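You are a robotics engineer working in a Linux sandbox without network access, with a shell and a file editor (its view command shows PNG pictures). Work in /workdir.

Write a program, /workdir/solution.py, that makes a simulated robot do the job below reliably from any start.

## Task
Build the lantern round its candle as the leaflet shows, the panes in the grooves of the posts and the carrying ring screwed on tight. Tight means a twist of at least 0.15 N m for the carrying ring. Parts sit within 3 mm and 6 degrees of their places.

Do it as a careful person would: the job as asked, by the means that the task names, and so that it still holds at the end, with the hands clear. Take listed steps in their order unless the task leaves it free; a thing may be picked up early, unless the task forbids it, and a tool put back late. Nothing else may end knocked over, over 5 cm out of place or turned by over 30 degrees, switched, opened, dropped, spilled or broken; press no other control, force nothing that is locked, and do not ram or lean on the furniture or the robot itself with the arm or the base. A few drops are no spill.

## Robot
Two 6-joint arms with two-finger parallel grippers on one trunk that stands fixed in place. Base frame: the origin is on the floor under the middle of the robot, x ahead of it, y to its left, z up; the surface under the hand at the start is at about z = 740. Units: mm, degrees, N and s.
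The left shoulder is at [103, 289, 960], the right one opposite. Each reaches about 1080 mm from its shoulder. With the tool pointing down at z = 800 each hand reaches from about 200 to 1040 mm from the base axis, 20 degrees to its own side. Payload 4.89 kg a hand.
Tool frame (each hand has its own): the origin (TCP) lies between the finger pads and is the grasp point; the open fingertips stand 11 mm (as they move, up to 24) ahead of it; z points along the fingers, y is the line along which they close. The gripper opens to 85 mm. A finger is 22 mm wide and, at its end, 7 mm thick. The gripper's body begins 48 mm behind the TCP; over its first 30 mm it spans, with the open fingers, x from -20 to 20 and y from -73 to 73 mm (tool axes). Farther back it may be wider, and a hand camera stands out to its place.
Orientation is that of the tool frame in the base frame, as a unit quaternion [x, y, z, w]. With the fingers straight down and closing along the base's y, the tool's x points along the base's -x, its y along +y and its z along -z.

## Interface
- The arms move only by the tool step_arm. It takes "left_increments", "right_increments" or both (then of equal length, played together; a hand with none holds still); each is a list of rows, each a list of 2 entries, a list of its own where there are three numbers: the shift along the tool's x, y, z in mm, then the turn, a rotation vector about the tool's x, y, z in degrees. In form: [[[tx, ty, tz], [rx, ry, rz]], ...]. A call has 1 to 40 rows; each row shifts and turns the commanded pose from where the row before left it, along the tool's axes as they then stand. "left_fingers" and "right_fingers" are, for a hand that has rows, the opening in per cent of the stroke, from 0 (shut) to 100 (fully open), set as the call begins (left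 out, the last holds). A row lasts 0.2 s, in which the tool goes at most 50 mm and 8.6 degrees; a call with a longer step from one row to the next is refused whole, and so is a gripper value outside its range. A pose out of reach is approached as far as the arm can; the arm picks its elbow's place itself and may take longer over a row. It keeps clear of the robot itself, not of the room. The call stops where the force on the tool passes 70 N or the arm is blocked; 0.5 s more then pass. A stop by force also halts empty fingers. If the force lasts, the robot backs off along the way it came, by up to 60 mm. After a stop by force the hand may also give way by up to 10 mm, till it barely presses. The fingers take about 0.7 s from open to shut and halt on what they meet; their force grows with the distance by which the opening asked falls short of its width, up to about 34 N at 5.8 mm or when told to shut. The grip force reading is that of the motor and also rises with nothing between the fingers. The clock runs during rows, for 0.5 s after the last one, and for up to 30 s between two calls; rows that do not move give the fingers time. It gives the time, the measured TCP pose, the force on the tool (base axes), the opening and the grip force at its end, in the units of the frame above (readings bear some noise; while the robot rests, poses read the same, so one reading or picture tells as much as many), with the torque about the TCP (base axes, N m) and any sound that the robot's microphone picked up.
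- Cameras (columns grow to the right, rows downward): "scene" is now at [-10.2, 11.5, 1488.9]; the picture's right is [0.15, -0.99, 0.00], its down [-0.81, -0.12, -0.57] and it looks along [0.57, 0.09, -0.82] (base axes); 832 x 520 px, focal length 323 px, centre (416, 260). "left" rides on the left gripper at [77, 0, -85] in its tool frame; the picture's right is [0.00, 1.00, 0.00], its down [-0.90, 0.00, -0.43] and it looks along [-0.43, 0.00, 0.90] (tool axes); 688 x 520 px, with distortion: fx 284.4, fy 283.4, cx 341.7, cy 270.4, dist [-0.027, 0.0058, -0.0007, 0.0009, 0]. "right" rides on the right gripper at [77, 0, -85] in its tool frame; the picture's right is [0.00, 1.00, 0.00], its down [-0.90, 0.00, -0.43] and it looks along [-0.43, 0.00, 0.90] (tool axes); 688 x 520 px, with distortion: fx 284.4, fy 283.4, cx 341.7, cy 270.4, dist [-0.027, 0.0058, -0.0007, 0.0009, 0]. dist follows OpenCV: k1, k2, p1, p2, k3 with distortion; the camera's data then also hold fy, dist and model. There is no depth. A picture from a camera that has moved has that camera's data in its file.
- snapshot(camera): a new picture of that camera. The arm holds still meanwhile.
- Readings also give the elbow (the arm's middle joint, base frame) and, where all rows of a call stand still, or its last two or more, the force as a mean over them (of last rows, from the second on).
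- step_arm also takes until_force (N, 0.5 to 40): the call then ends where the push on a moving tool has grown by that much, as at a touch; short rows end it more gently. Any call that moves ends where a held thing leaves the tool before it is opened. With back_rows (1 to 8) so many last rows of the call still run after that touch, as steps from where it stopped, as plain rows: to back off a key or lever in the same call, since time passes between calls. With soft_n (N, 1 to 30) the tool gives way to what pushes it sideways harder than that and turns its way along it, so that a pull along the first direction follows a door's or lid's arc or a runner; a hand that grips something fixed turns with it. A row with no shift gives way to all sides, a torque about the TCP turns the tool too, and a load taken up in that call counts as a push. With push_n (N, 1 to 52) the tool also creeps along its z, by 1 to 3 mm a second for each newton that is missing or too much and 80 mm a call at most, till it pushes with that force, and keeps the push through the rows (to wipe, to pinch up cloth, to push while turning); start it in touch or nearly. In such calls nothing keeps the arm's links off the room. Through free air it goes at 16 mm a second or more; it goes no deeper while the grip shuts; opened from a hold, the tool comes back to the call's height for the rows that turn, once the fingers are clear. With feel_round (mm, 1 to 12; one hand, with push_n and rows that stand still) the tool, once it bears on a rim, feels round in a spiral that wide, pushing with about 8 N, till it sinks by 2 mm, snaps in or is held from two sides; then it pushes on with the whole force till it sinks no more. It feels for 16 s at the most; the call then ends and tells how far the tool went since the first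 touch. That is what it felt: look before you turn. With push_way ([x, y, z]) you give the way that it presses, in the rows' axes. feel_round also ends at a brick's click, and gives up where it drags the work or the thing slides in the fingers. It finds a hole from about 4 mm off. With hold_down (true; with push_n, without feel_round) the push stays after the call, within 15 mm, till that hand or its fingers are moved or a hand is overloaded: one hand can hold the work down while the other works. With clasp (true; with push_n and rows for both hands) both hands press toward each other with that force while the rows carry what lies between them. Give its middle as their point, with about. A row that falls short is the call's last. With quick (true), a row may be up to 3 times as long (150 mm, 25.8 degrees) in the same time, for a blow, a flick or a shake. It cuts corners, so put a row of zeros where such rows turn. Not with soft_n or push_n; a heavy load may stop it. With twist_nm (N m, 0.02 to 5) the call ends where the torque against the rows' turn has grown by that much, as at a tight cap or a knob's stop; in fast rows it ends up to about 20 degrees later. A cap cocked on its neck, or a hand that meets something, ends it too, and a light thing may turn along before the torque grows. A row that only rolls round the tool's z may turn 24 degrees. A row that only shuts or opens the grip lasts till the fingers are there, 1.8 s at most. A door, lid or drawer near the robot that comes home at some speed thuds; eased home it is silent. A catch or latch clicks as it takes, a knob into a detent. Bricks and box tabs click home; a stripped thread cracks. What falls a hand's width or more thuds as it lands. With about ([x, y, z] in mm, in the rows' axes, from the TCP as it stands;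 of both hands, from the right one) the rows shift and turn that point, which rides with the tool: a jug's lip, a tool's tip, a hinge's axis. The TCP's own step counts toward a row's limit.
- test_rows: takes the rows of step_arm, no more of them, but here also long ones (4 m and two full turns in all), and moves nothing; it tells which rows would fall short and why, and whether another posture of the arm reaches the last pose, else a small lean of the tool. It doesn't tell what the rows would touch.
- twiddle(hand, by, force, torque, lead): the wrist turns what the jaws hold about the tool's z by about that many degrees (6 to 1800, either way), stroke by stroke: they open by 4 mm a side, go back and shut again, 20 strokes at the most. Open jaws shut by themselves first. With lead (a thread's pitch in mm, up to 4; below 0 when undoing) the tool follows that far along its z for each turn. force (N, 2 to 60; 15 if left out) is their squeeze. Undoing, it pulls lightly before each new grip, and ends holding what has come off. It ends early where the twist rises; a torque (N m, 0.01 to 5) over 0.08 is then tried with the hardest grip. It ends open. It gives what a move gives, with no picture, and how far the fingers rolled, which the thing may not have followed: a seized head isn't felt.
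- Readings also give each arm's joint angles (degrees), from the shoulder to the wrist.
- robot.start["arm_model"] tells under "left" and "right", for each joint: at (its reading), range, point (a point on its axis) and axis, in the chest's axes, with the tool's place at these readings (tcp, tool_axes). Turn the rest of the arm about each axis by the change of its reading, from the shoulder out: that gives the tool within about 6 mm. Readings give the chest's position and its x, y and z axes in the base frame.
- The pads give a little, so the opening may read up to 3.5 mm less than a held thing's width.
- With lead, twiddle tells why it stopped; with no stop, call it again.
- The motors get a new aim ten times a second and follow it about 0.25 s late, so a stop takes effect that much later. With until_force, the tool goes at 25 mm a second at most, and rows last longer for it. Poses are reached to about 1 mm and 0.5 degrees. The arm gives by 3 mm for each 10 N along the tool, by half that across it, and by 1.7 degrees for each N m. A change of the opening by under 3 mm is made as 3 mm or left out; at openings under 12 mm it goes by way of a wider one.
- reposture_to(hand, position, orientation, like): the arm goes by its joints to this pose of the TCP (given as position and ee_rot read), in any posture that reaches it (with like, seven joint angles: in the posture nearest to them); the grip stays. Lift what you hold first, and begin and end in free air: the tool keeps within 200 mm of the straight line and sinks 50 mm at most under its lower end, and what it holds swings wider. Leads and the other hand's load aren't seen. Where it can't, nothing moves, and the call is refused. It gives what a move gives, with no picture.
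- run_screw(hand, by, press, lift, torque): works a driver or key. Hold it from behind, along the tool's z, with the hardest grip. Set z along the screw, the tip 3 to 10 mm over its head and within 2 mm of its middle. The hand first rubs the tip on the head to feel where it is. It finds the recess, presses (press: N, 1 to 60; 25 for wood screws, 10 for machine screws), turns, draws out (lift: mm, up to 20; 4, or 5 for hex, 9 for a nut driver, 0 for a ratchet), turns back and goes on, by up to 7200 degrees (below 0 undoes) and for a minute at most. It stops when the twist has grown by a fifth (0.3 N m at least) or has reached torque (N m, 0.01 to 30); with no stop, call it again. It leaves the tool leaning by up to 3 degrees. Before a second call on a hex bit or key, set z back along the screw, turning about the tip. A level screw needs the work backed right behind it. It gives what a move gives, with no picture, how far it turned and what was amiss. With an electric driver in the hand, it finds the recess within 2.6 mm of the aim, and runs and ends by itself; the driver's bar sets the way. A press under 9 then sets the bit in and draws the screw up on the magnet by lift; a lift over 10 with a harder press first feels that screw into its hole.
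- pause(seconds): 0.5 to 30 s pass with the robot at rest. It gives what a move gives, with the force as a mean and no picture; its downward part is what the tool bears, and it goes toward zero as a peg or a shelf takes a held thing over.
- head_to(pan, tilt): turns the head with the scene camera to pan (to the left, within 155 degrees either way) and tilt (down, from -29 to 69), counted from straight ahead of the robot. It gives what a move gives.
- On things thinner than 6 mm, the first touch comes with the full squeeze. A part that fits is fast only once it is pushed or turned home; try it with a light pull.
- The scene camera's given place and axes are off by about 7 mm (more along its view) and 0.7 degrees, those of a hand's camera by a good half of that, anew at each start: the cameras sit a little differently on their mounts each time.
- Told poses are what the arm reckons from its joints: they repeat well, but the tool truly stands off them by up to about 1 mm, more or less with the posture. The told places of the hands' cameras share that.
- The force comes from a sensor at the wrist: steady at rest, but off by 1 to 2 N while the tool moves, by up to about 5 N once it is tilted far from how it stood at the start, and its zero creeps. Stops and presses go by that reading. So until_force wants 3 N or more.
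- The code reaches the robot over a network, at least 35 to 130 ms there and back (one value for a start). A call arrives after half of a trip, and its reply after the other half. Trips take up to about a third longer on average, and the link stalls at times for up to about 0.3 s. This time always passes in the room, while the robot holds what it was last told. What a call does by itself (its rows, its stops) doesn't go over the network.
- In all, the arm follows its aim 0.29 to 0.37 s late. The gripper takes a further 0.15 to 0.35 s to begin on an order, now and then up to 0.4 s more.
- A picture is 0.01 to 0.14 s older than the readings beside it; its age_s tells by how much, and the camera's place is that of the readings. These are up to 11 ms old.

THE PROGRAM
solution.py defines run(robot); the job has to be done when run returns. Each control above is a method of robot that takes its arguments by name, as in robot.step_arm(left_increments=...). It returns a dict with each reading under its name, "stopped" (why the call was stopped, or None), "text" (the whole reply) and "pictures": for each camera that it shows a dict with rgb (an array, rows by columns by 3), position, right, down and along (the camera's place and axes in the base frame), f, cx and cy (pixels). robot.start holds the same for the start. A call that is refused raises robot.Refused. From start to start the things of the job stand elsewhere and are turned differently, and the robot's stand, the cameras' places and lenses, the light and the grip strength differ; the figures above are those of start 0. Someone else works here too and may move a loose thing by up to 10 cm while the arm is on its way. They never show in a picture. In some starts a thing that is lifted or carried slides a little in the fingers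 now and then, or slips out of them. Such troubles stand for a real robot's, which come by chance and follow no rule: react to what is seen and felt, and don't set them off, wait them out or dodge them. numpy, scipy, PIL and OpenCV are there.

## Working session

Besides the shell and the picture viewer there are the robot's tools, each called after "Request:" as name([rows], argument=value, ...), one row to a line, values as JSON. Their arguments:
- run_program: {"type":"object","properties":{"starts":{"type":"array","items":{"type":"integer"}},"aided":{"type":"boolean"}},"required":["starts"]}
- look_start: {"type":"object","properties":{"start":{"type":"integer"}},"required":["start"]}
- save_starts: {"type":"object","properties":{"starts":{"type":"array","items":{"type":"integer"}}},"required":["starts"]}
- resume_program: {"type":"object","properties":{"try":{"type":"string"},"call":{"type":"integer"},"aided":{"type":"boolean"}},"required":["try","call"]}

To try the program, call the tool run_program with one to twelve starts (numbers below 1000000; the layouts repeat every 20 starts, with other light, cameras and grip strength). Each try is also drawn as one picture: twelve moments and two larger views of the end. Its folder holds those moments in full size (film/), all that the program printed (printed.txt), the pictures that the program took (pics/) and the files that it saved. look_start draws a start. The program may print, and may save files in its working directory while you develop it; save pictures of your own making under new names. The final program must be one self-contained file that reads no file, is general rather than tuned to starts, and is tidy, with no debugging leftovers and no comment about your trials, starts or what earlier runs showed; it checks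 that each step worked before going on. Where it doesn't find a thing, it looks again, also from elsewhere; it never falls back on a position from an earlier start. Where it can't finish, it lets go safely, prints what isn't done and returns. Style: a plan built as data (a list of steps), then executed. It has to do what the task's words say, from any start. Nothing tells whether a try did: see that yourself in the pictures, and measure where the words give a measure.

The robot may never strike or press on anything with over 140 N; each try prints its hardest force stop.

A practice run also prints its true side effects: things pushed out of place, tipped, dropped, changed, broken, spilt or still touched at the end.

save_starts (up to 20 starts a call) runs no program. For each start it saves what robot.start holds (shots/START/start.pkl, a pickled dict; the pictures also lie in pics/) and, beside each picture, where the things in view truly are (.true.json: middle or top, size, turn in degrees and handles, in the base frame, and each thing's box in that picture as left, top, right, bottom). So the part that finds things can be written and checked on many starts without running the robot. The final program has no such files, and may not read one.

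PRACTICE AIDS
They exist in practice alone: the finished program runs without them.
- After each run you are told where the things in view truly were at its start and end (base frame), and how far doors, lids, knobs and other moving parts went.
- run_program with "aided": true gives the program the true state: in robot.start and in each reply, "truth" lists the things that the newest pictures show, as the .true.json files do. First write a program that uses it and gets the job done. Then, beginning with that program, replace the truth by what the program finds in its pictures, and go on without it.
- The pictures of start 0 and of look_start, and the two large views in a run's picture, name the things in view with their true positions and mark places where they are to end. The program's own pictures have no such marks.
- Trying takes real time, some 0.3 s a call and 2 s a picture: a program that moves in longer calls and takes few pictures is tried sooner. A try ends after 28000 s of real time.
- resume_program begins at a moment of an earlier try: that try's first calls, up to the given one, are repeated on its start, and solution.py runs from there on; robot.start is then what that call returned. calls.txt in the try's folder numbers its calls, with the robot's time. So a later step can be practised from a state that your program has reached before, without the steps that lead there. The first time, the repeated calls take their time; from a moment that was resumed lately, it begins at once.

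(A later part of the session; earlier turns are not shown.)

```bash
cd /workdir; cmp solution.py tmp/final_c.py && echo same; wc -l src/*.py; cat src/f_job.py
```

```text
same
   270 src/a_geometry.py
   120 src/b_models.py
   457 src/c_vision.py
   314 src/d_motion.py
   331 src/e_bench.py
   622 src/f_job.py
  2114 total


# ---------------------------------------------------------------- the plan

@dataclass(eq=False)
class Step:
    title: str
    shape: Shape
    seat: Shape          # the part that its place is measured from
    place: np.ndarray
    screwed: bool = False


POST_PLACES = {'far right': (50, -50), 'near right': (-50, -50), 'far left': (50, 50), 'near left': (-50, 50)}
PANE_PLACES = {'right': 180, 'far': -90, 'near': 90, 'left': 0}
PLAN = [
    Step('set the candle in the ring of the base', CANDLE, BASE, shift(z=26)),
    *[Step(f'stand the {name} post in its socket', POST, BASE, shift(x, y, 14))
      for name, (x, y) in POST_PLACES.items()],
    *[Step(f'slide the {name} pane down its grooves', PANE, BASE, turn(z=spin) @ shift(0, 50, 26))
      for name, spin in PANE_PLACES.items()],
    Step('set the roof on the posts', ROOF, BASE, shift(z=166.5)),
    Step('put the vent hood over the stud', HOOD, ROOF, shift(z=58)),
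    Step('screw the carrying ring on tight', RING, ROOF, shift(z=69), screwed=True),
]
PATIENCE = 12     # troubles borne in one step
HOVER = 40.0      # how far over the rim of its place a part is carried and looked at
LIFT = 75.0       # how far a part is lifted straight from where it lay
THREAD = 4.0      # how far the ring stands over its place before it is turned
TIGHT = 0.27      # N m
# Where to aim a part, along and across the fingers' faces, try after try.
PROBES = [(0, 0), (0, 1.5), (0, -1.5), (1.5, 0), (-1.5, 0), (1.8, 1.8), (-1.8, -1.8), (1.8, -1.8), (-1.8, 1.8),
          (0, 3), (0, -3), (3.2, 0), (-3.2, 0)]


# ---------------------------------------------------------------- handling parts

@dataclass
class Carry:
    """Which arm takes which part, how, and to what pose."""
    arm: Arm
    part: Thing
    grip: Grip
    goal: np.ndarray = None
    rim: float = 0.0     # for a part that is first tipped upright: how far behind the grip the fingers do that

    @property
    def kind(self):
        return KINDS[self.part.shape]

    @property
    def opening(self):
        return min(STROKE, self.grip.width + self.kind.gape)

    def gaps(self, tools, lift=0.0):
        """The hand's least clearance at each tool pose: shut, open, drawn back and lifted."""
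        ignore = [self.part, self.arm.other]
        gaps = self.arm.room(tools, self.grip.width, ignore=ignore)
        for poses in (tools, tools @ shift(z=-self.kind.reach), shift(z=lift / 2) @ tools, shift(z=lift) @ tools):
            fine = gaps > 0
            gaps[fine] = np.minimum(gaps[fine], self.arm.room(poses[fine], self.opening, ignore=ignore))
        return gaps


class Hands:
    """Takes parts up, passes them from hand to hand and lowers them."""

    def __init__(self, bench):
        self.bench, self.carry, self.misses = bench, None, []

    @property
    def holding(self):
        return self.carry is not None and self.carry.arm.load is not None

    # ---- choosing how

    def missed(self, arm, tools):
        """For each tool pose, how many tries have failed at or near it since the last good grasp."""
        apart = [inverse(tool) @ tools for other, tool in self.misses if other is arm and len(tools)]
        return sum((np.exp(-length(rotation_vector(way)) / 30 - length(way[:, :3, 3]) / 200) for way in apart),
                   np.zeros(len(tools)))

    def takes(self, part, width=None):
        """The ways to take a part as it lies, each with its cost, the easiest first."""
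        if self.holding and self.carry.part is part:
            grip = replace(self.carry.grip, pose=inverse(self.carry.arm.hold))
            return [(0, replace(self.carry, grip=grip))] if width in (None, grip.width) else []
        ways, all_grips = [], KINDS[part.shape].grips
        for arm, size in itertools.product(self.bench.arms, {width or grip.width for grip in all_grips}):
            choices = [grip for grip in all_grips if grip.width == size and (part.pose @ grip.pose)[2, 2] < 0.3]
            tools = part.pose @ np.reshape([grip.pose for grip in choices], (-1, 4, 4))
            gaps = Carry(arm, part, Grip(UPRIGHT, size, 0)).gaps(tools, LIFT)
            costs = (np.abs(arm.posture(tools)[1]) / 4 + angle(tools[:, :3, 2], -UP)
                     + 8 * np.maximum(0, 10 - gaps) + 200 * (gaps < 2) + length(part.middle - arm.shoulder) / 4
                     + 200 * self.missed(arm, tools))
            ways += [(cost + grip.cost, Carry(arm, part, grip))
                     for cost, grip, gap in zip(costs, choices, gaps) if gap > 0.5]
        return sorted([*ways, *self.tippings(part)], key=lambda way: way[0])

    def tippings(self, part):
        """The ways to take a leaning pane whose rim stands free, each with its cost."""
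        leans = part.shape is PANE and not part.support and 5 < length(part.lean) < 35
        for arm, grip in itertools.product(self.bench.arms, PANE_TOPS if leans else ()):
            carry, tools = Carry(arm, part, grip), part.rising @ grip.pose
            if tools[-1, 2, 2] < 0 and carry.gaps(tools[-1:], LIFT)[0] > 2:
                rims = [rim for rim in range(18, 31)
                        if arm.room(tools @ shift(z=-rim), carry.opening, ignore=[part, arm.other]).min() > 1.5]
                if rims:
                    cost = 200 + abs(arm.posture(tools[0])[1]) / 4 + 200 * self.missed(arm, tools[:1])[0]
                    yield cost, replace(carry, rim=rims[0])

    def aim(self, carry, goals, depth):
        """The cost of the best of the goals for this grip, and that goal."""
        take, puts = carry.part.pose @ carry.grip.pose, goals @ carry.grip.pose
        gaps, missed = np.full(len(puts), -99.0), self.missed(carry.arm, puts)
        likely = (puts[:, 2, 2] < 0.1) & (missed < 1.5)
        gaps[likely] = carry.gaps(puts[likely], depth + HOVER)
        costs = (length(rotation_vector(inverse(take) @ puts)) / 3 + length(puts[:, :3, 3] - take[:3, 3]) / 4
                 + np.abs(carry.arm.posture(puts)[1]) / 6 + 50 * (1 - np.abs(puts[:, 1, 1]))
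                 + 8 * np.maximum(0, 10 - gaps) + np.where(gaps > 2, 0, np.inf) + 200 * missed)
        return costs.min(), goals[costs.argmin()]

    def choose(self, part, goals, depth, width=None):
        """The easiest way to take a part to one of the goals, or None."""
        best, least = None, np.inf
        for cost, carry in self.takes(part, width)[:120]:
            if cost < least:
                extra, goal = self.aim(carry, goals, depth)
                if cost + extra < least:
                    best, least = replace(carry, goal=goal), cost + extra
        return best

    # ---- taking

    def sight(self, part, pictures):
        """Measures a part anew; it has to be about where it was."""
        bench, before, holder = self.bench, part.middle, part.support
        holder_seen = holder in bench.holders.values() and bench.locate(holder, pictures)
        if not bench.locate(part, pictures):
            lost = holder if holder in bench.holders.values() and not holder_seen else part
            lost.found = False
            raise Trouble(f'the {lost.name} is not where it was seen')
        if length(part.middle - before) > 12:
            raise Trouble(f'the {part.name} has moved')

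    def approach(self, carry):
        """Looks at the part from above and from near, then stands before it with open fingers."""
        bench, arm, part, back = self.bench, carry.arm, carry.part, shift(z=-carry.kind.reach)
        near = part.pose @ carry.grip.pose @ back
        height = max(45, bench.level + 230 - near[2, 3])
        hovers = np.array([shift(z=height * share) @ near @ shift(0, aside, -extra)
                           for share, extra in ((1, 0), (0.6, 40), (0.3, 50), (0, 50), (0, 0))
                           for aside in (25, -25, 0)])
        sees = angle((hovers @ CAMERA)[:, :3, 2], part.middle - (hovers @ CAMERA)[:, :3, 3]) < 36
        room = np.minimum(arm.room(hovers, carry.opening, ignore=[arm.other]), 15)
        arm.travel(hovers[(room + 8 * sees).argmax()], carry.opening)
        above = bench.picture(arm)
        self.sight(part, [above])
        bench.review([above], part, part.support, bench.base, bench.leaflet)
        arm.travel(part.pose @ carry.grip.pose @ back, until_force=10)
        self.sight(part, [above, bench.picture(arm)])
        arm.settle(part.pose @ carry.grip.pose @ back, np.array([0, 0, 15.0]))

    def sound(self, carry):
        """Feels for the table beside a flat part, then stands so that the shut fingers will just clear it."""
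        arm, part, level = carry.arm, carry.part, self.bench.level
        if arm.feel(shift(z=-12) @ arm.aim, 3, 1.2):
            error = bottom(arm.pose @ hand_boxes(arm.opening)) - level
            part.pose = shift(z=np.clip(error, -4, 4)) @ part.pose
            arm.line(shift(z=level + error + 1.5 - bottom(arm.aim @ hand_boxes(carry.grip.width))) @ arm.aim)

    def tip_upright(self, carry):
        """Sets the open fingers astride the rim of a leaning part, and tips it upright on its foot with them."""
        arm, part = carry.arm, carry.part
        tools = part.rising @ carry.grip.pose @ shift(z=-carry.rim)
        arm.line(tools[0], 4.0)
        part.pose = part.rising[-1]
        arm.follow(tools[1:], rest=1)

    def grasp(self, carry):
        arm, part, grip = carry.arm, carry.part, carry.grip
        try:
            self.approach(carry)
            if carry.rim:
                self.tip_upright(carry)
            before, tool = arm.aim, part.pose @ grip.pose
            blocked = (arm.feel(before @ shift(z=carry.rim or carry.kind.reach), 6)
                       and length((arm.pose - tool)[:3, 3]) > 4)
            if not blocked and abs(bottom(tool @ hand_boxes(grip.width)) - self.bench.level) < 6:
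                self.sound(carry)
            seen = inverse(arm.pose) @ part.pose @ grip.pose
            if not blocked:
                arm.grip(0)
            if blocked or abs(arm.opening - grip.width + 0.5) > 2.5:
                arm.grip(carry.opening)
                arm.line(before)
                raise Trouble(f'the fingers do not shut on the {part.name}')
        except Trouble:
            self.misses.append((arm, part.pose @ grip.pose))
            if not self.holding and not part.support and (carry.rim or len(self.misses) > 1):
                part.found = False
            raise
        arm.hold = shift(seen[0, 3], 0, seen[2, 3]) @ turn(y=rotation_vector(seen)[1]) @ inverse(grip.pose)
        arm.load, arm.held_width, self.misses = part, arm.opening, []

    def take(self, carry):
        arm, part, held = carry.arm, carry.part, self.holding
        self.carry = carry
        if not held:
            self.grasp(carry)
            if part.support and length(part.lean) > 1:
                arm.line(part.rising[-1] @ inverse(part.pose) @ arm.aim)
            part.support = None
            arm.line(shift(z=LIFT) @ arm.aim, 8.0)

    def let_go(self, carry):
        arm = carry.arm
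        arm.load = None
        arm.grip(carry.opening)
        arm.line(arm.aim @ shift(z=-carry.kind.reach), 12.0)

    # ---- lowering

    def measure_load(self, arm, pictures, gripped, landmarks=()):
        """Sees how the part sits in the fingers. Small changes from how it was gripped count less."""
        bench, part, play = self.bench, arm.load, KINDS[arm.load.shape].play
        others = bench.known(part)
        pose, marks = measure(pictures, part, others, play, arm.pose)
        search = Search(pictures, part.shape, bench.known(part, bench.leaflet), bench.table)
        margin = 1.12 if len(pictures) > 1 else 1.4
        for guess in search.in_hand(arm.pose, gripped)[:3]:
            slid = polish(pictures, replace(part, pose=guess), others, np.multiply(play, (1, 1, 1, 1, 2, 1)), arm.pose)
            pose, marks = slid if slid[1].merit > margin * marks.merit else (pose, marks)
        part.pose = pose
        freedoms = [Freedom(part, play, arm.pose), *[Freedom(picture, (0.8, 0.1)) for picture in pictures]]
        fit(pictures, [*landmarks, part], freedoms, bench.known(), 2.0)
        was = arm.pose @ gripped
        was = shift(z=part.middle[2] - moved(was, part.shape.middle[None])[0, 2]) @ was
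        before, now = moved(np.array([was, part.pose]), part.shape.points)
        change = length((now - before)[now[:, 2] < now[:, 2].min() + 5, :2]).max()
        part.pose = swept(was, part.pose, [change ** 2 / (change ** 2 + 1.8 ** 2)])[0]
        arm.hold = inverse(arm.pose) @ part.pose

    def bring(self, carry, pose):
        """Carries the held part to a pose on the way to its goal."""
        try:
            carry.arm.travel(pose @ inverse(carry.arm.hold))
        except Trouble:
            self.misses += [(carry.arm, carry.goal @ carry.grip.pose)] * self.holding
            raise

    def lower(self, carry, probe, depth, proud):
        """Lowers the held part till it bears on something. If it stays too proud of its goal it is lifted again.

        Tells whether it went in.
        """
        arm, kind = carry.arm, carry.kind
        home = carry.goal @ inverse(arm.hold)
        across = unit(home[:3, 1] * (1, 1, 0))
        home = shift(*probe[0] * np.cross(UP, across) + probe[1] * across) @ home
        arm.line(shift(z=depth + HOVER) @ home, 12.0)
        if not arm.feel(shift(z=depth + 8) @ home, 4, 4.0):
            arm.settle(shift(z=depth + 4) @ home, moved(arm.hold, carry.part.foot[None])[0])
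            if not arm.feel(shift(z=-4 - min(depth, kind.mouth)) @ arm.aim, 3, 1.2):
                arm.feel(shift(z=home[2, 3] - SAG - arm.aim[2, 3]) @ arm.aim, kind.push, np.clip(depth / 6, 1, 5))
        if arm.pose[2, 3] - home[2, 3] < proud:
            return True
        arm.line(shift(z=max(10, home[2, 3] + depth + HOVER - arm.aim[2, 3])) @ arm.aim, 8.0)
        return False

    def rests(self, part, goals):
        """Where a part can be set down, the handiest first: poses, how it rests there, and the straight way in.

        A part that has to lie is laid so that it can next be stood up or taken to the goals.
        """
        for home in self.bench.homes(part):
            yield home.pose[None], home, 18
        spots, loose = (self.bench.free_spots(part)[:, None] @ spun(30)).reshape(-1, 4, 4), Thing(part.name, part.shape)
        for rest in KINDS[part.shape].rests if part.shape is not PANE else ():
            places = spots @ rest
            if rest[2, 2] < 0.9 and goals is not None:
                yield places[[bool(self.choose(replace(part, pose=place), goals, 8)) for place in places]], loose, 8
            yield places, loose, 8
            goals = places

    def lay(self, part, goals=None):
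        """Sets a part down where there is room round it, in the handiest way that can be managed."""
        for places, home, depth in self.rests(part, goals):
< truncated lines 298-336 >
...= (shift(*part.middle[:2], self.bench.level + 4) @ spin @ DOWN @ turn(y=lean)
                    @ shift(11 * np.sign(lean), 0, -fingertip(0)))
            path = np.array([shift(z=65) @ tool, *track @ tool])
            if arm.room(path, 0, ignore=[part, arm.other]).min() > 4:
                yield abs(lean) + abs(arm.posture(tool)[1]) / 4 + 60 * self.missed(arm, tool[None])[0], arm, path

    def slide(self, part):
        """Frees a low part that no grip can reach: presses the fingertips on it and slides it into the open."""
        bench = self.bench
        low = bottom(part.boxes) < bench.level + 5 and top(part.boxes) < bench.level + 60
        for track in bench.tracks(part) if low and part.shape is not PANE else ():
            if len(self.takes(replace(part, pose=track[-1] @ part.pose))) > 12:
                if ways := list(self.pressing(part, track)):
                    break
        else:
            raise Stuck(f'the {part.name} cannot be taken as it lies')
        _, arm, path = min(ways, key=lambda way: way[0])
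        self.misses.append((arm, path[1]))
        arm.travel(path[0], 0)
        if arm.feel(shift(z=-6) @ path[1], 3):
            arm.play(shift(z=arm.aim[2, 3] - path[1, 2, 3]) @ path[1:], push_n=9, push_way=list(-path[1, 2, :3]))
            part.pose, arm.aim = shift(*(arm.pose - path[1])[:2, 3]) @ part.pose, arm.pose
        arm.line(shift(z=50) @ arm.aim)
        self.sight(part, [bench.look(arm, part, 280)])

    def hand_over(self, part, goals, depth):
        """Takes a part as it lies and passes it to the other hand, in a grip that suits the goals."""
        bench = self.bench
        for _, giver in self.takes(part)[:12]:
            meeting = self.meeting(giver, goals, depth)
            if meeting:
                break
        else:
            return False
        pose, taker = meeting
        self.take(giver)
        giver.arm.travel(pose @ inverse(giver.arm.hold))
        side_view = bench.look(taker.arm, part, 260, lean=45, worker=giver.arm.pose)
        self.measure_load(giver.arm, [bench.picture(giver.arm), side_view], giver.arm.hold)
        part.slack = TUMBLED
        self.grasp(taker)
        self.let_go(giver)
        self.carry = taker
        return True

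    def meeting(self, giver, goals, depth):
        """A pose of the part in the air where the other hand can take it, and that hand's carry; or None."""
        bench, part, count = self.bench, giver.part, 1500
        poses = nudge(np.c_[RANDOM.uniform((380, -250, 300), (680, 250, 420), (count, 3)) + bench.level * UP,
                            Rotation.random(count, 0).as_rotvec(degrees=True)]) @ shift(*-part.shape.middle)
        tools = poses @ giver.grip.pose
        poses = poses[(tools[:, 2, 2] < 0.3) & (giver.gaps(tools) > 30)]
        ways = []
        for grip in [grip for grip in giver.kind.grips if grip.cost == giver.kind.grips[0].cost]:
            taker = Carry(giver.arm.other, part, grip)
            if clearance(grip.pose @ hand_boxes(taker.opening), giver.grip.pose @ hand_boxes(giver.opening)) < 12:
                continue
            cost, taker.goal = self.aim(taker, goals, depth)
            tools = poses @ grip.pose
            costs = (angle(tools[:, :3, 2], -UP) + np.abs(taker.arm.posture(tools)[1]) / 3
                     + length(rotation_vector(inverse(part.pose) @ poses)) / 2 + cost)
            fine = np.isfinite(costs) & (tools[:, 2, 2] < 0.3) & (taker.gaps(tools) > 30)
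            ways += [(cost, pose, taker) for cost, pose in zip(costs[fine], poses[fine])]
        for _, pose, taker in sorted(ways, key=lambda way: way[0])[:100]:
            gives, takes = (np.array([pose @ carry.grip.pose @ shift(z=-back) for back in (0, carry.kind.reach + 45)])
                            for carry in (giver, taker))
            if clearance(taker.arm.body(takes, taker.opening), giver.arm.body(gives, giver.opening)).min() > 12:
                return pose, taker
        return None


# ---------------------------------------------------------------- the job

class Job:
    def __init__(self, robot):
        self.bench = Bench(robot)
        self.hands = Hands(self.bench)
        self.placed, self.lookout = {}, None

    def seat(self, step):
        return next(thing for thing in self.bench.things if thing.shape is step.seat)

    def places(self, step):
        """Every pose in which a part fills the step's place."""
        return self.seat(step).pose @ step.place @ (spun(2) if step.screwed else step.shape.alike)

    def hover(self, carry):
        """Where a part is looked at before it goes in: over its place, and off it where it would hide the lantern."""
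        across = (carry.goal @ carry.grip.pose)[:3, 1]
        aside = across * (across @ (carry.goal - self.bench.base.pose)[:3, 3])
        hovers = np.array([shift(*share * aside + UP * (carry.kind.depth + HOVER)) for share in (0.6, 0.3, 0)])
        room = carry.arm.room(hovers @ carry.goal @ carry.grip.pose, carry.grip.width,
                              ignore=[carry.part, carry.arm.other])
        return hovers[np.minimum(room, 12).argmax()] @ carry.goal

    def watch(self, carry):
        """Sets the free hand where its camera sees the lantern and the part coming in, or else aside."""
        bench, worker, watcher, kind = self.bench, carry.arm, carry.arm.other, carry.kind
        put, take = carry.goal @ carry.grip.pose, carry.part.pose @ carry.grip.pose
        over = self.hover(carry) @ carry.grip.pose
        way = [over, shift(z=kind.depth + HOVER) @ put, put, put @ shift(z=-kind.reach)]
        if not worker.load:
            way += [take, take @ shift(z=-kind.reach), *swept(shift(z=60) @ take, over, [0.3, 0.6, 0.8])]
        keep_off = grown(worker.body(np.array(way), carry.opening), 10)
        if (watcher.aim is self.lookout and watcher.room(watcher.aim[None], keep_off=keep_off)[0] > 22
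                and edge_on(watcher.aim, over) < 0.15):
            return
        points = np.vstack([moved(bench.base.pose, rectangle(100, 100, z)) for z in (26, 170)]
                           + [carry.goal[:3, 3] + circle(12, kind.depth + HOVER, 8)])
        subject = [carry.part, *self.placed.values(), bench.base]
        worker.park()
        try:
            view = bench.viewpoint(watcher, points, 290, -65 * watcher.side, 45, subject, keep_off, over)
            watcher.travel(view, STROKE)
            self.lookout = watcher.aim
        except Trouble:
            watcher.park()

    def look_at_lantern(self, arm, seat):
        """Pictures from the working and the watching hand. Notes it if the lantern has clearly shifted."""
        bench, base, others = self.bench, self.bench.base, self.bench.known(seat)
        pictures = [bench.picture(each) for each in (arm, arm.other) if each is arm or each.aim is self.lookout]
        stays = agreement(pictures, seat, others)
        if stays.worst < 0.8 and bench.in_view(seat, pictures) > 0.15:
            pose, marks = measure(pictures, seat, others, STANDING, shift(*seat.middle))
            if max(marks.worst, stays.worst) < 0.45:
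                base.found = False
                raise Trouble('the lantern is not where it was seen')
            way = length(moved(pose, seat.shape.points) - moved(seat.pose, seat.shape.points)).max()
            if marks.merit > 1.2 * stays.merit and way > 1.8:
                bench.move(base, pose @ inverse(seat.pose) @ base.pose)
        return pictures

    def fetch(self, step, part):
        """Gets the part into a grip that can set it in, changing its lie or the hand if need be."""
        hands, depth = self.hands, KINDS[step.shape].depth
        goals = shift(z=THREAD) @ self.places(step)[::8] if step.screwed else self.places(step)
        for _ in range(5):
            carry = hands.choose(part, goals, depth, 7 if step.screwed else None)
            if carry:
                break
            if step.shape not in (PANE, POST, HOOD) or not hands.hand_over(part, goals, depth):
                hands.lay(part, goals)
        else:
            raise Trouble(f'no grip on the {part.name} suits its place')
        if step.screwed:
            carry.goal = goals[np.abs(carry.arm.posture(goals @ carry.grip.pose)[1] + 130).argmin()]
        self.watch(carry)
        hands.take(carry)
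        self.watch(carry)
        return carry

    def straighten(self, arm):
        """Pinches the top of each post both ways, which frees one that is wedged aslant in its socket."""
        arm.other.park()
        for spin, corner in itertools.product((0, 90), CORNERS):
            tools = self.bench.base.pose @ shift(*corner, 194) @ turn(z=spin) @ spun(180) @ DOWN
            tool = tools[np.abs(arm.posture(tools)[1]).argmin()]
            arm.travel(tool @ shift(z=-30), 44)
            if not arm.feel(tool, 5):
                arm.grip(0)
                arm.grip(44)
            arm.line(tool @ shift(z=-30))

    def set_in(self, step, carry):
        arm, seat, depth = carry.arm, self.seat(step), carry.kind.depth
        place, gripped = inverse(seat.pose) @ carry.goal, arm.hold
        for tries, probe in enumerate(PROBES[:3] + PROBES):
            if tries == 3 and step.shape in (PANE, ROOF):
                self.straighten(arm.other)
                self.watch(carry)
            self.hands.bring(carry, self.hover(carry))
            self.hands.measure_load(arm, self.look_at_lantern(arm, seat), gripped, [seat])
            carry.goal = seat.pose @ place
            if self.hands.lower(carry, probe, depth, np.clip(0.6 * depth, 2.4, 4)):
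                return
        self.hands.lay(carry.part)
        raise Stuck(f'the {carry.part.name} does not go in')

    def screw(self, carry, seat):
        """Turns the ring down its thread by half turns, then tightens it. Tells whether it is tight."""
        arm, ring = carry.arm, carry.part

        def roll(degrees, pace, sink=0.0, **guard):
            shares = np.linspace(0, 1, int(abs(degrees) / pace) + 2)[1:]
            return arm.follow(np.array([arm.aim @ shift(z=sink * f) @ turn(z=degrees * f) for f in shares]), **guard)

        arm.load, ring.support, ring.slack = None, seat, TUMBLED
        seated = roll(150 - arm.posture(arm.aim)[1], 12, 1.0, twist_nm=0.08)
        for _ in range(14):
            arm.grip(48)
            roll(-180 if arm.posture(arm.aim)[1] > 0 else 0, 22)
            loose = arm.reading('moment')[2]
            arm.grip(0)
            if seated or abs(arm.opening - carry.grip.width) > 3:
                break
            seated = roll(180, 10, twist_nm=0.08)
        twists = [0, 0, 0]
        while seated and len(twists) < 28 and twists[-1] < TIGHT and np.mean(twists[-4:]) < 0.8 * TIGHT:
            roll(3, 1.6, rest=2)
            twists.append(arm.reading('moment')[2] - loose)
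        ring.pose, ring.support = arm.pose @ arm.hold, seat if seated else None
        return twists[-1] >= TIGHT or np.mean(twists[-4:]) >= 0.8 * TIGHT

    def seated(self, step, part):
        """The part as it would sit in the step's place."""
        return replace(part, pose=least_turned(self.places(step), part.pose), support=self.seat(step), slack=SEATED)

    def check(self, step, part, pictures):
        """Whether the part sits in its place: it shows there, and not much better anywhere near."""
        trial, others = self.seated(step, part), self.bench.known(part)
        there = measure(pictures, trial, others, reach=2.5)[1]
        near = measure(pictures, trial, others, TUMBLED, shift(*trial.middle))[1]
        if there.colours > 0.45 and there.outline > 0.3 and there.merit > 0.65 * near.merit:
            part.pose, part.support, part.slack = trial.pose, trial.support, trial.slack
            return True
        return False

    def do(self, step):
        self.find_lost(step)
        hands, seat = self.hands, self.seat(step)
        spare = [thing for thing in self.bench.things
                 if thing.shape is step.shape and thing not in self.placed.values()]
        part = hands.carry.part if hands.holding else min(
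            spare, key=lambda thing: (thing.support not in (None, seat), length(thing.middle - seat.middle)))
        if part.support is not seat:
            carry = self.fetch(step, part)
            self.set_in(step, carry)
        elif step.screwed:
            carry = hands.choose(part, part.pose[None], 0, 7)
            if carry is None:
                raise Stuck(f'the {part.name} cannot be reached')
            hands.grasp(carry)
        else:
            self.placed[step] = part
            return
        try:
            tight = not step.screwed or self.screw(carry, seat)
        finally:
            hands.let_go(carry)
        if not self.check(step, part, self.look_at_lantern(carry.arm, seat)):
            part.found = part.support is seat
            raise Trouble(f'the {part.name} is not seen in its place')
        if not tight:
            raise Trouble(f'the {part.name} is not tight')
        self.placed[step] = part

    def find_lost(self, step):
        """Finds whatever has been dropped or moved. A part may turn up in its place."""
        bench = self.bench
        for thing in bench.things:
            if not thing.found and thing is not bench.leaflet:
                seated = self.seated(step, thing) if thing.shape is step.shape else None
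                hints = [seated, replace(seated, support=None, slack=TUMBLED)] if seated else []
                bench.wary = True
                try:
                    bench.hunt(thing, hints)
                finally:
                    bench.wary = False
                if seated and length(thing.middle - seated.middle) < 2 + THREAD * step.screwed:
                    thing.support = seated.support

    def persist(self, action, *arguments):
        """Tries an action till it works or the patience is used up; tells whether it worked."""
        patience = PATIENCE
        while patience > 0:
            try:
                action(*arguments)
                return True
            except Trouble as trouble:
                print(f'Trouble: {trouble}')
                patience -= trouble.weight
                for arm in self.bench.arms:
                    arm.rise()
        return False

    def stand_down(self):
        """Sets down what is still held and takes the hands out of the way."""
        if self.hands.holding:
            self.persist(self.hands.lay, self.hands.carry.part)
        if self.hands.holding:
            self.persist(self.hands.give_up)
        for arm in self.bench.arms:
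            arm.aim = arm.pose
            self.persist(arm.park)


def run(robot):
    job = Job(robot)
    if job.persist(job.bench.survey):
        for step in PLAN:
            if not job.persist(job.do, step):
                break
    job.stand_down()
    undone = [step.title for step in PLAN if step not in job.placed]
    print('Not done: ' + '; '.join(undone) if undone else 'The lantern is built.')
```

```bash
cd /workdir; sed -n 292,340p src/f_job.py; cat src/e_bench.py
```

```text
        if self.holding:
            raise Stuck(f'the {part.name} cannot be set down')
        self.slide(part)

    def put_down(self, carry, home, depth):
        """Takes a part to its goal on the table or in a holder; tells whether it went down."""
        bench, arm, part, holder = self.bench, carry.arm, carry.part, home.support
        arm.other.park()
        self.take(carry)
        gripped, slot = arm.hold, inverse(holder.pose) @ carry.goal if holder else None
        for probe in PROBES[:5]:
            self.bring(carry, shift(z=depth + HOVER) @ carry.goal)
            pictures = [bench.picture(arm)]
            if holder and bench.in_view(holder, pictures) > 0.2:
                self.sight(holder, pictures)
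                carry.goal = holder.pose @ slot
            self.measure_load(arm, pictures, gripped)
            if self.lower(carry, probe, depth, 6 if holder else 15):
                self.let_go(carry)
                part.pose, part.support, part.slack = carry.goal, holder, home.slack
                self.sight(part, [bench.picture(arm)])
                return True
        return False

    def give_up(self):
        """Lowers the held part where it is till it bears on something, and lets it go."""
        carry = self.carry
        carry.arm.feel(shift(z=self.bench.level - bottom(carry.part.boxes) - 5) @ carry.arm.aim, 4, 4.0)
        self.let_go(carry)

    # ---- freeing and passing on

    def pressing(self, part, track):
        """The ways to lead a part along a track under the shut fingertips: cost, arm and tool poses."""
        for arm, spin, lean in itertools.product(self.bench.arms, spun(30), (0, -25, 25, -45, 45)):
            tool = (shift(*part.middle[:2], self.bench.level + 4) @ spin @ DOWN @ turn(y=lean)
                    @ shift(11 * np.sign(lean), 0, -fingertip(0)))
            path = np.array([shift(z=65) @ tool, *track @ tool])
            if arm.room(path, 0, ignore=[part, arm.other]).min() > 4:
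                yield abs(lean) + abs(arm.posture(tool)[1]) / 4 + 60 * self.missed(arm, tool[None])[0], arm, path

    def slide(self, part):
        """Frees a low part that no grip can reach: presses the fingertips on it and slides it into the open."""
        bench = self.bench
        low = bottom(part.boxes) < bench.level + 5 and top(part.boxes) < bench.level + 60
        for track in bench.tracks(part) if low and part.shape is not PANE else ():
            if len(self.takes(replace(part, pose=track[-1] @ part.pose))) > 12:
                if ways := list(self.pressing(part, track)):
                    break


# ---------------------------------------------------------------- the bench: what is where

class Bench:
    def __init__(self, robot):
        self.robot, self.readings = robot, robot.start
        self.arms = [Arm(self, 'left'), Arm(self, 'right')]
        self.head, self.wary = Camera(), False
        self.table = box((400, 1000), (-600, 600), (715, 740))    # rough, until it is measured
        self.base, self.leaflet = Thing('base', BASE), Thing('leaflet', LEAFLET)
        posts, panes = Thing('post holder', POST_HOLDER), Thing('pane holder', PANE_HOLDER)
        self.holders = {POST: posts, PANE: panes}
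        self.things = [
            self.leaflet, posts, panes, self.base,
            Thing('roof', ROOF), Thing('candle', CANDLE), Thing('vent hood', HOOD),
            Thing('carrying ring', RING, KINDS[RING].rests[1]),
            *[Thing('post', POST, slot, support=posts, slack=SLOTTED[POST]) for slot in SLOTS[POST]],
            *[Thing('pane', PANE, slot, support=panes, slack=SLOTTED[PANE]) for slot in SLOTS[PANE]]]
        for thing in self.things:
            thing.pose = shift(z=self.level) @ thing.pose

    def call(self, control, **arguments):
        try:
            reply = getattr(self.robot, control)(**arguments)
        except self.robot.Refused as refusal:
            raise Trouble(f'{control} was refused: {refusal}') from None
        if 'left_position' in reply:
            self.readings = reply
        return reply

    @property
    def level(self):
        return top(self.table)

    def known(self, *but):
        return [thing for thing in self.things if thing.found and thing not in but]

    def riders(self, thing):
        """What stands in or on a thing."""
        on_it = [other for other in self.things if other.support is thing]
        return on_it + [rider for other in on_it for rider in self.riders(other)]

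    def obstacles(self, arm, ignore=()):
        """Boxes round all that the arm has to keep off, the room behind and beside the table included.

        The other arm, if ignored, counts as parked. While a part is lost, all low room counts as taken.
        """
        low, high = corners(self.table).min(0), corners(self.table).max(0)
        room = [shift(z=-1.5) @ self.table,
                box((high[0] + 40, high[0] + 200), (-1500, 1500), (0, 2000)),
                box((-1500, 1500), (high[1] + 250, high[1] + 400), (0, 2000)),
                box((low[0], 1500), (-1500, low[1] - 100), (0, 950))]
        if self.wary:
            room += [shift(z=LITTER - 20) @ self.table, self.base.pose @ centred(150, 150, (0, 290))]
        things = [grown(thing.boxes, 12 if thing.shape is LEAFLET else 0)
                  for thing in self.known(arm.load, *ignore)]
        other = arm.other.body(arm.other.parking[0] if arm.other in ignore else arm.other.pose)
        return np.vstack([room, *things, grown(other, 8)])

    # ---- pictures

    def picture(self, arm=None):
        """A new picture from a hand's camera or from the head's."""
        name = arm.name if arm else 'scene'
        data = self.call('snapshot', camera=name)['pictures'][name]
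        covers = []
        for each in self.arms:
            body = each.body(each.pose)
            covers += [grown(body[6:-1], 2.5)] if each is arm else [grown(body[:6], -13), grown(body[6:], 4)]
        return Picture(data, arm.camera if arm else self.head, np.vstack(covers), self.bare_table)

    def bare_table(self, eye):
        spots = moved(self.table, np.c_[RANDOM.uniform(-0.93, 0.93, (3000, 2)), np.ones(3000)])
        for thing in self.known():
            spots = spots[~behind(grown(thing.boxes, 6), eye, spots)]
        return spots

    def viewpoint(self, arm, points, distance, yaw=None, lean=0, subject=(), keep_off=(), worker=None):
        """A tool pose near the one described from which the camera has the points in sight.

        What the other hand holds at the pose worker is not to be seen edge on.
        """
        yaw = heading(np.cross(arm.aim[:3, 1], UP)) if yaw is None else yaw
        options = list(itertools.product(range(-180, 180, 20), (-20, 0, 15, 30, 45, 60), (0, 30, 70, 120)))
        poses = np.array([shift(*points.mean(0)) @ turn(z=yaw + swing) @ DOWN @ turn(y=-tilt - 14)
                          @ shift(z=-distance - extra) @ turn(y=14) @ shift(*-CAMERA[:3, 3])
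                          for swing, tilt, extra in options])
        costs = np.array([abs(swing) / 2 + 2 * abs(tilt - lean) + extra for swing, tilt, extra in options])
        costs += 0 if worker is None else 500 * edge_on(poses, worker)
        clear = np.flatnonzero(arm.room(poses, STROKE, keep_off=keep_off) > 22)
        if not len(clear):
            raise Trouble(f'the {arm.name} hand finds no place to look from')
        covers = np.vstack([keep_off[0] if len(keep_off) else arm.other.body(arm.other.pose),
                            *[thing.boxes for thing in self.known(*subject)]])
        best = clear[np.argsort(costs[clear])[:40]]
        hidden = np.array([behind(covers, (pose @ CAMERA)[:3, 3], points).mean() for pose in poses[best]])
        return poses[best[np.argmin(costs[best] + 250 * hidden)]]

    def look(self, arm, thing, distance, yaw=None, lean=0, worker=None):
        points = moved(thing.pose, thing.shape.skin[0][:40])
        arm.travel(self.viewpoint(arm, points, distance, yaw, lean, [thing], worker=worker), STROKE)
        return self.picture(arm)

    # ---- finding and checking

    def move(self, thing, pose):
        """Notes a thing's new pose, and that of whatever it bears."""
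        for rider in self.riders(thing):
            rider.pose = pose @ inverse(thing.pose) @ rider.pose
        thing.pose = pose

    def in_view(self, thing, pictures):
        """The share of a thing's near side that the best of the pictures should show."""
        at, normal, _ = (values[:150] for values in thing.shape.skin)
        at, normal = moved(thing.pose, at), normal @ thing.pose[:3, :3].T
        return max(in_sight(picture, at[(normal * (picture.eye - at)).sum(1) > 0], self.known(thing)).mean()
                   for picture in pictures)

    def candidates(self, thing, pictures, rests, tumbled=False):
        """The poses in which the pictures may show a thing, with what it bears, each with its marks."""
        riders = self.riders(thing)
        shape = together(thing, riders) if riders else thing.shape
        others = self.known(thing, *riders)
        slack = TUMBLED if tumbled else PROPPED if shape is LEAFLET else STANDING
        search = Search(pictures, shape, others, self.table)
        for pose in search.tumbled(rests) if tumbled else search.at_rest(rests):
            face_down = turn(z=heading(pose[2])) if shape is POST and abs(pose[2, 2]) < 0.9 else UPRIGHT
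            trial = Thing(thing.name, shape, pose @ face_down, slack=slack)
            trial.pose, marks = polish(pictures, trial, others, slack, trial.pivot)
            yield trial, marks

    def adopt(self, thing, trial):
        self.move(thing, least_turned(trial.pose @ thing.shape.alike, thing.pose))
        thing.slack, thing.support = trial.slack, trial.support
        for each in (thing, *self.riders(thing)):
            each.found = True
        if thing in self.holders.values():
            self.reseat(thing)

    def reseat(self, holder):
        """Notes all that stands in a holder with its foot in the nearest slot."""
        for rider in self.riders(holder):
            off = min((holder.pose @ SLOTS[rider.shape] - rider.pivot)[:, :3, 3], key=length)
            if length(off) > 3:
                rider.pose = shift(*off) @ rider.pose

    def confirm(self, thing, pictures, slack=None):
        """Measures a thing near its known pose; tells whether it is there."""
        pose, marks = measure(pictures, thing, self.known(thing), slack)
        if marks.worst > 0.5:
            self.move(thing, pose)
        return marks.worst > 0.5

    def locate(self, thing, pictures):
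        """Measures a thing where it was, and if it shows badly there, looks for it all over the pictures."""
        pose, there = measure(pictures, thing, self.known(thing)) if thing.found else (None, Marks())
        trials = [(replace(thing, pose=pose), there)]
        if not thing.found or there.worst < 0.72 and not thing.support:
            found = self.candidates(thing, pictures, [shift(*-thing.pose[:2, 3], -self.level) @ thing.pose])
            trials += [(trial, marks) for trial, marks in found if marks.outline > there.outline]
        trial, marks = max(trials, key=lambda entry: entry[1].merit)
        if marks.worst > 0.48:
            self.adopt(thing, trial)
        return marks.worst > 0.48

    def review(self, pictures, *but):
        """Checks every loose thing that the pictures show well, and finds those that have moved."""
        for thing in self.known(*[arm.load for arm in self.arms], *but):
            if not thing.support and self.in_view(thing, pictures) > 0.6:
                self.locate(thing, pictures)

    def homes(self, part):
        """The part as it would stand in each free slot of its holder."""
        holder = self.holders.get(part.shape)
        for slot in SLOTS.get(part.shape, ()):
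            pose = holder.pose @ slot
            if all(length((other.pivot - pose)[:3, 3]) > 20 for other in self.riders(holder) if other.found):
                yield replace(part, pose=pose, support=holder, slack=SLOTTED[part.shape])

    def leanings(self, part):
        """A pane as it would stand beside a free slot of its holder, leaning on the next pane."""
        for home, side, off in itertools.product(self.homes(part) if part.shape is PANE else (), (1, -1), (-5, 6)):
            pose = home.pose @ shift(0, side * off, 16.5) @ turn(x=-side * heading((123, 40 - off)))
            if any(clearance(pose @ PANE.boxes, other.boxes) < 8 for other in self.riders(home.support) if other.found):
                yield Thing(part.name, PANE, pose, slack=TUMBLED)

    def free_spots(self, part):
        """A few spots of the table with room round them, near the part but away from where it lies."""
        spots = moved(self.table, np.c_[RANDOM.uniform(-0.8, 0.8, (400, 2)), np.ones(400)])
        spots = nudge(np.pad(spots, ((0, 0), (0, 3))))
        room = clearance(spots[:, None] @ centred(2, 2, (0, 200)), np.vstack([each.boxes for each in self.known(part)]),
                         part.shape.radius + 110)
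        way = length((spots[:, :3, 3] - part.middle)[:, :2])
        fine = (room > part.shape.radius + 10) & (way > 50) & (length(spots[:, :2, 3]) < 800)
        return spots[fine][np.argsort((way + np.abs(spots[:, 0, 3] - 480) - 8 * room)[fine])[:24:4]]

    def tracks(self, part):
        """Straight ways to slide a part into the open, the short ones first. Each is a stack of shifts."""
        others = np.vstack([grown(each.boxes, 12 if each.shape is LEAFLET else 0) for each in self.known(part)])
        for far, way in itertools.product(range(40, 201, 20), circle(1, 0, 24)):
            steps = np.arange(0, far + 1, 10)
            track = np.array([shift(*step * way) for step in steps])
            gaps = clearance(track[:, None] @ part.boxes, others, 60)
            on_table = np.abs(moved(inverse(self.table), part.middle[None] + far * way)[0, :2]).max() < 0.85
            if on_table and gaps[-1] > 45 and (gaps > np.minimum(3, gaps[0] - 1 + steps / 10)).all():
                yield track

    def views(self, thing, points, distance, angles):
        """Pictures of the points from several sides, taken by the nearest free hand."""
        arm = min((arm for arm in self.arms if not arm.load), key=lambda arm: length(arm.shoulder - points.mean(0)))
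        arm.other.park()
        pictures = []
        for yaw, lean in angles:
            arm.travel(self.viewpoint(arm, points, distance, yaw, lean, [thing]), STROKE)
            pictures.append(self.picture(arm))
        return pictures

    def hunt(self, thing, hints=()):
        """Finds a lost thing: first round the spot where it last was, then anywhere on the table.

        Hints are places where it may have landed; one that is high up adds a floor that it may lie on.
        """
        rests = KINDS[thing.shape].rests if thing.shape in KINDS else [UPRIGHT]
        last = np.clip(moved(inverse(self.table), thing.middle[None]), (-0.8, -0.8, 4), (0.8, 0.8, 4))
        floors = {0, *[height for hint in hints if (height := hint.pose[2, 3] - self.level) > 100]}
        near = self.views(thing, moved(self.table, last) + circle(70, 0, 12), 370, [(0, 0), (70, 30), (-70, 30)])
        for pictures in itertools.chain([near], ([picture] for picture in self.sweep())):
            others = self.known(thing, *self.riders(thing))
            trials = [(replace(hint, pose=pose), marks) for hint in (*hints, *self.homes(thing), *self.leanings(thing))
                      for pose, marks in [measure(pictures, hint, others)]]
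            trials += self.candidates(thing, pictures, rests)
            if thing.shape in KINDS and max((marks.worst for _, marks in trials), default=0) < 0.75:
                trials += self.candidates(thing, pictures, shift(z=top(BASE.boxes[0])) @ rests)
                for floor in floors:
                    trials += self.candidates(thing, pictures, shift(z=floor) @ [*rests, UPRIGHT], tumbled=True)
            trials.sort(key=lambda entry: -entry[1].merit * self.likelihood(entry[0], others))
            for trial, marks in trials[:2]:
                if marks.worst > 0.28 and self.inspect(thing, trial, pictures):
                    return
        raise Stuck(f'the {thing.name} is not found')

    def likelihood(self, trial, others):
        """How likely a thing is to lie so: rather level than aslant, and hardly afloat or sunk in something."""
        gap = clearance(trial.boxes, np.vstack([self.table[None], *[other.boxes for other in others]]))
        return (0.92 if trial.slack == TUMBLED else 1) * (1 if trial.support or -12 < gap < 5 else 0.7)

    def inspect(self, thing, trial, pictures):
        """Looks closely at what may be the thing, and adopts it if it is. Only this tells the hood's sides apart."""
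        close = self.views(thing, moved(trial.pose, trial.shape.skin[0][:40]), 270, [(30, 15), (-60, 30)])
        others = self.known(thing, *self.riders(thing))
        fits = [measure(close + pictures, replace(trial, pose=trial.pose @ side), others)
                for side in (HOOD_SIDES if thing.shape is HOOD else [UPRIGHT])]
        trial.pose, marks = max(fits, key=lambda entry: entry[1].merit + 0.01 * entry[0][2, 2])
        if marks.worst > 0.5:
            self.adopt(thing, replace(trial, slack=LODGED) if trial.slack == TUMBLED else trial)
            for other in others:
                if other.support in self.holders.values() and clearance(thing.boxes, other.boxes) < 12:
                    self.confirm(other, close + pictures)
        return marks.worst > 0.5

    def sweep(self):
        """Pictures of the whole table: from the head, then from the hands, place by place."""
        for arm in self.arms:
            arm.park()
        yield self.picture()
        for x, y in [(-0.4, -0.2), (-0.4, 0.3), (-0.5, -0.6), (0.3, 0.1), (-0.5, 0.7), (0.3, -0.5), (0.3, 0.6)]:
            yield from self.views(None, moved(self.table, np.array([[x, y, 1.0]])), 420, [(0, 0)])

    def measure_table(self, picture):
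        green = cv2.morphologyEx((picture.materials[GREEN] > 0.6).astype(np.uint8), cv2.MORPH_OPEN, np.ones((7, 7)))
        _, labels, stats, _ = cv2.connectedComponentsWithStats(green)
        if len(stats) < 2:
            raise Trouble('the table is not seen')
        pixels = np.argwhere(labels == 1 + stats[1:, cv2.CC_STAT_AREA].argmax())[::5, ::-1]
        low, high = np.percentile(picture.on_level(pixels, self.level), (0.05, 99.95), axis=0)
        self.table = box((low[0] + 18, high[0]), (low[1], high[1]), (self.level - 25, self.level))

    def calibrate(self, arm):
        """Finds where a hand's camera truly sits, from views all round the base."""
        base, pictures = self.base, []
        arm.other.park()
        overview = self.look(arm, base, 400, 0)
        if not self.locate(base, [overview]):
            raise Trouble('the base is not where it was seen')
        for distance, yaw, lean in ((200, 0, 0), (200, -45, 30), (170, -100, 0), (290, -100, 30),
                                    (170, 60, 30), (290, 110, 0)):
            pictures.append(self.look(arm, base, distance, yaw * arm.side, lean))
            if len(pictures) == 1:
                self.confirm(base, pictures, (4, 4, 5, 0.3, 0.3, 2))
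            fit(pictures, [base], [Freedom(base, (4, 4, 2, 0.3, 0.3, 2), base.pose), Freedom(arm.camera, (4, 0.5))],
                self.known(), 9.0)
        fit(pictures, [base], [Freedom(base, (4, 4, 2, 0.2, 0.2, 2), base.pose), Freedom(arm.camera, (6, 1)),
                               *[Freedom(picture, (0.4, 0.05)) for picture in pictures]], self.known(), 2.0)
        if sorted(agreement([picture], base, self.known()).worst for picture in pictures)[1] < 0.6:
            arm.camera.pose = np.eye(4)
            raise Trouble(f'the views of the base from the {arm.name} hand disagree')
        return base.pose, overview

    def survey(self):
        """Finds all things, and the true places of the cameras."""
        for arm in self.arms:
            arm.park()
        self.call('head_to', pan=0, tilt=55)
        scene = self.picture()
        self.measure_table(scene)
        missing = [thing for thing in self.things if not thing.support]
        for picture in itertools.chain([scene], self.sweep()):
            missing = [thing for thing in missing if not self.locate(thing, [picture])]
            if not missing:
                break
        if not self.base.found:
            raise Trouble('the base is not found')
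        places, overviews = zip(*[self.calibrate(arm) for arm in self.arms])
        middle = swept(*places, [0.5])[0]
        for arm, place in zip(self.arms, places):
            arm.camera.offset = shift(*(middle - place)[:3, 3])
            arm.aim = arm.camera.offset @ arm.aim
        rise = shift(z=middle[2, 3] - self.level)
        self.table = rise @ self.table
        for thing in self.known():
            thing.pose = rise @ thing.pose
        self.base.pose = middle
        self.review(overviews, self.base)
        sure = [thing for thing in self.known() if thing.shape in (BASE, ROOF, CANDLE, POST_HOLDER, HOOD)]
        for reach in (12.0, 3.0):
            fit([scene], sure, [Freedom(self.head, (7, 0.7))], self.known(), reach)
        self.measure_table(scene)
        for thing in self.known():
            if not thing.support and (thing.shape is LEAFLET or self.in_view(thing, overviews) <= 0.6):
                self.locate(thing, [scene])
```

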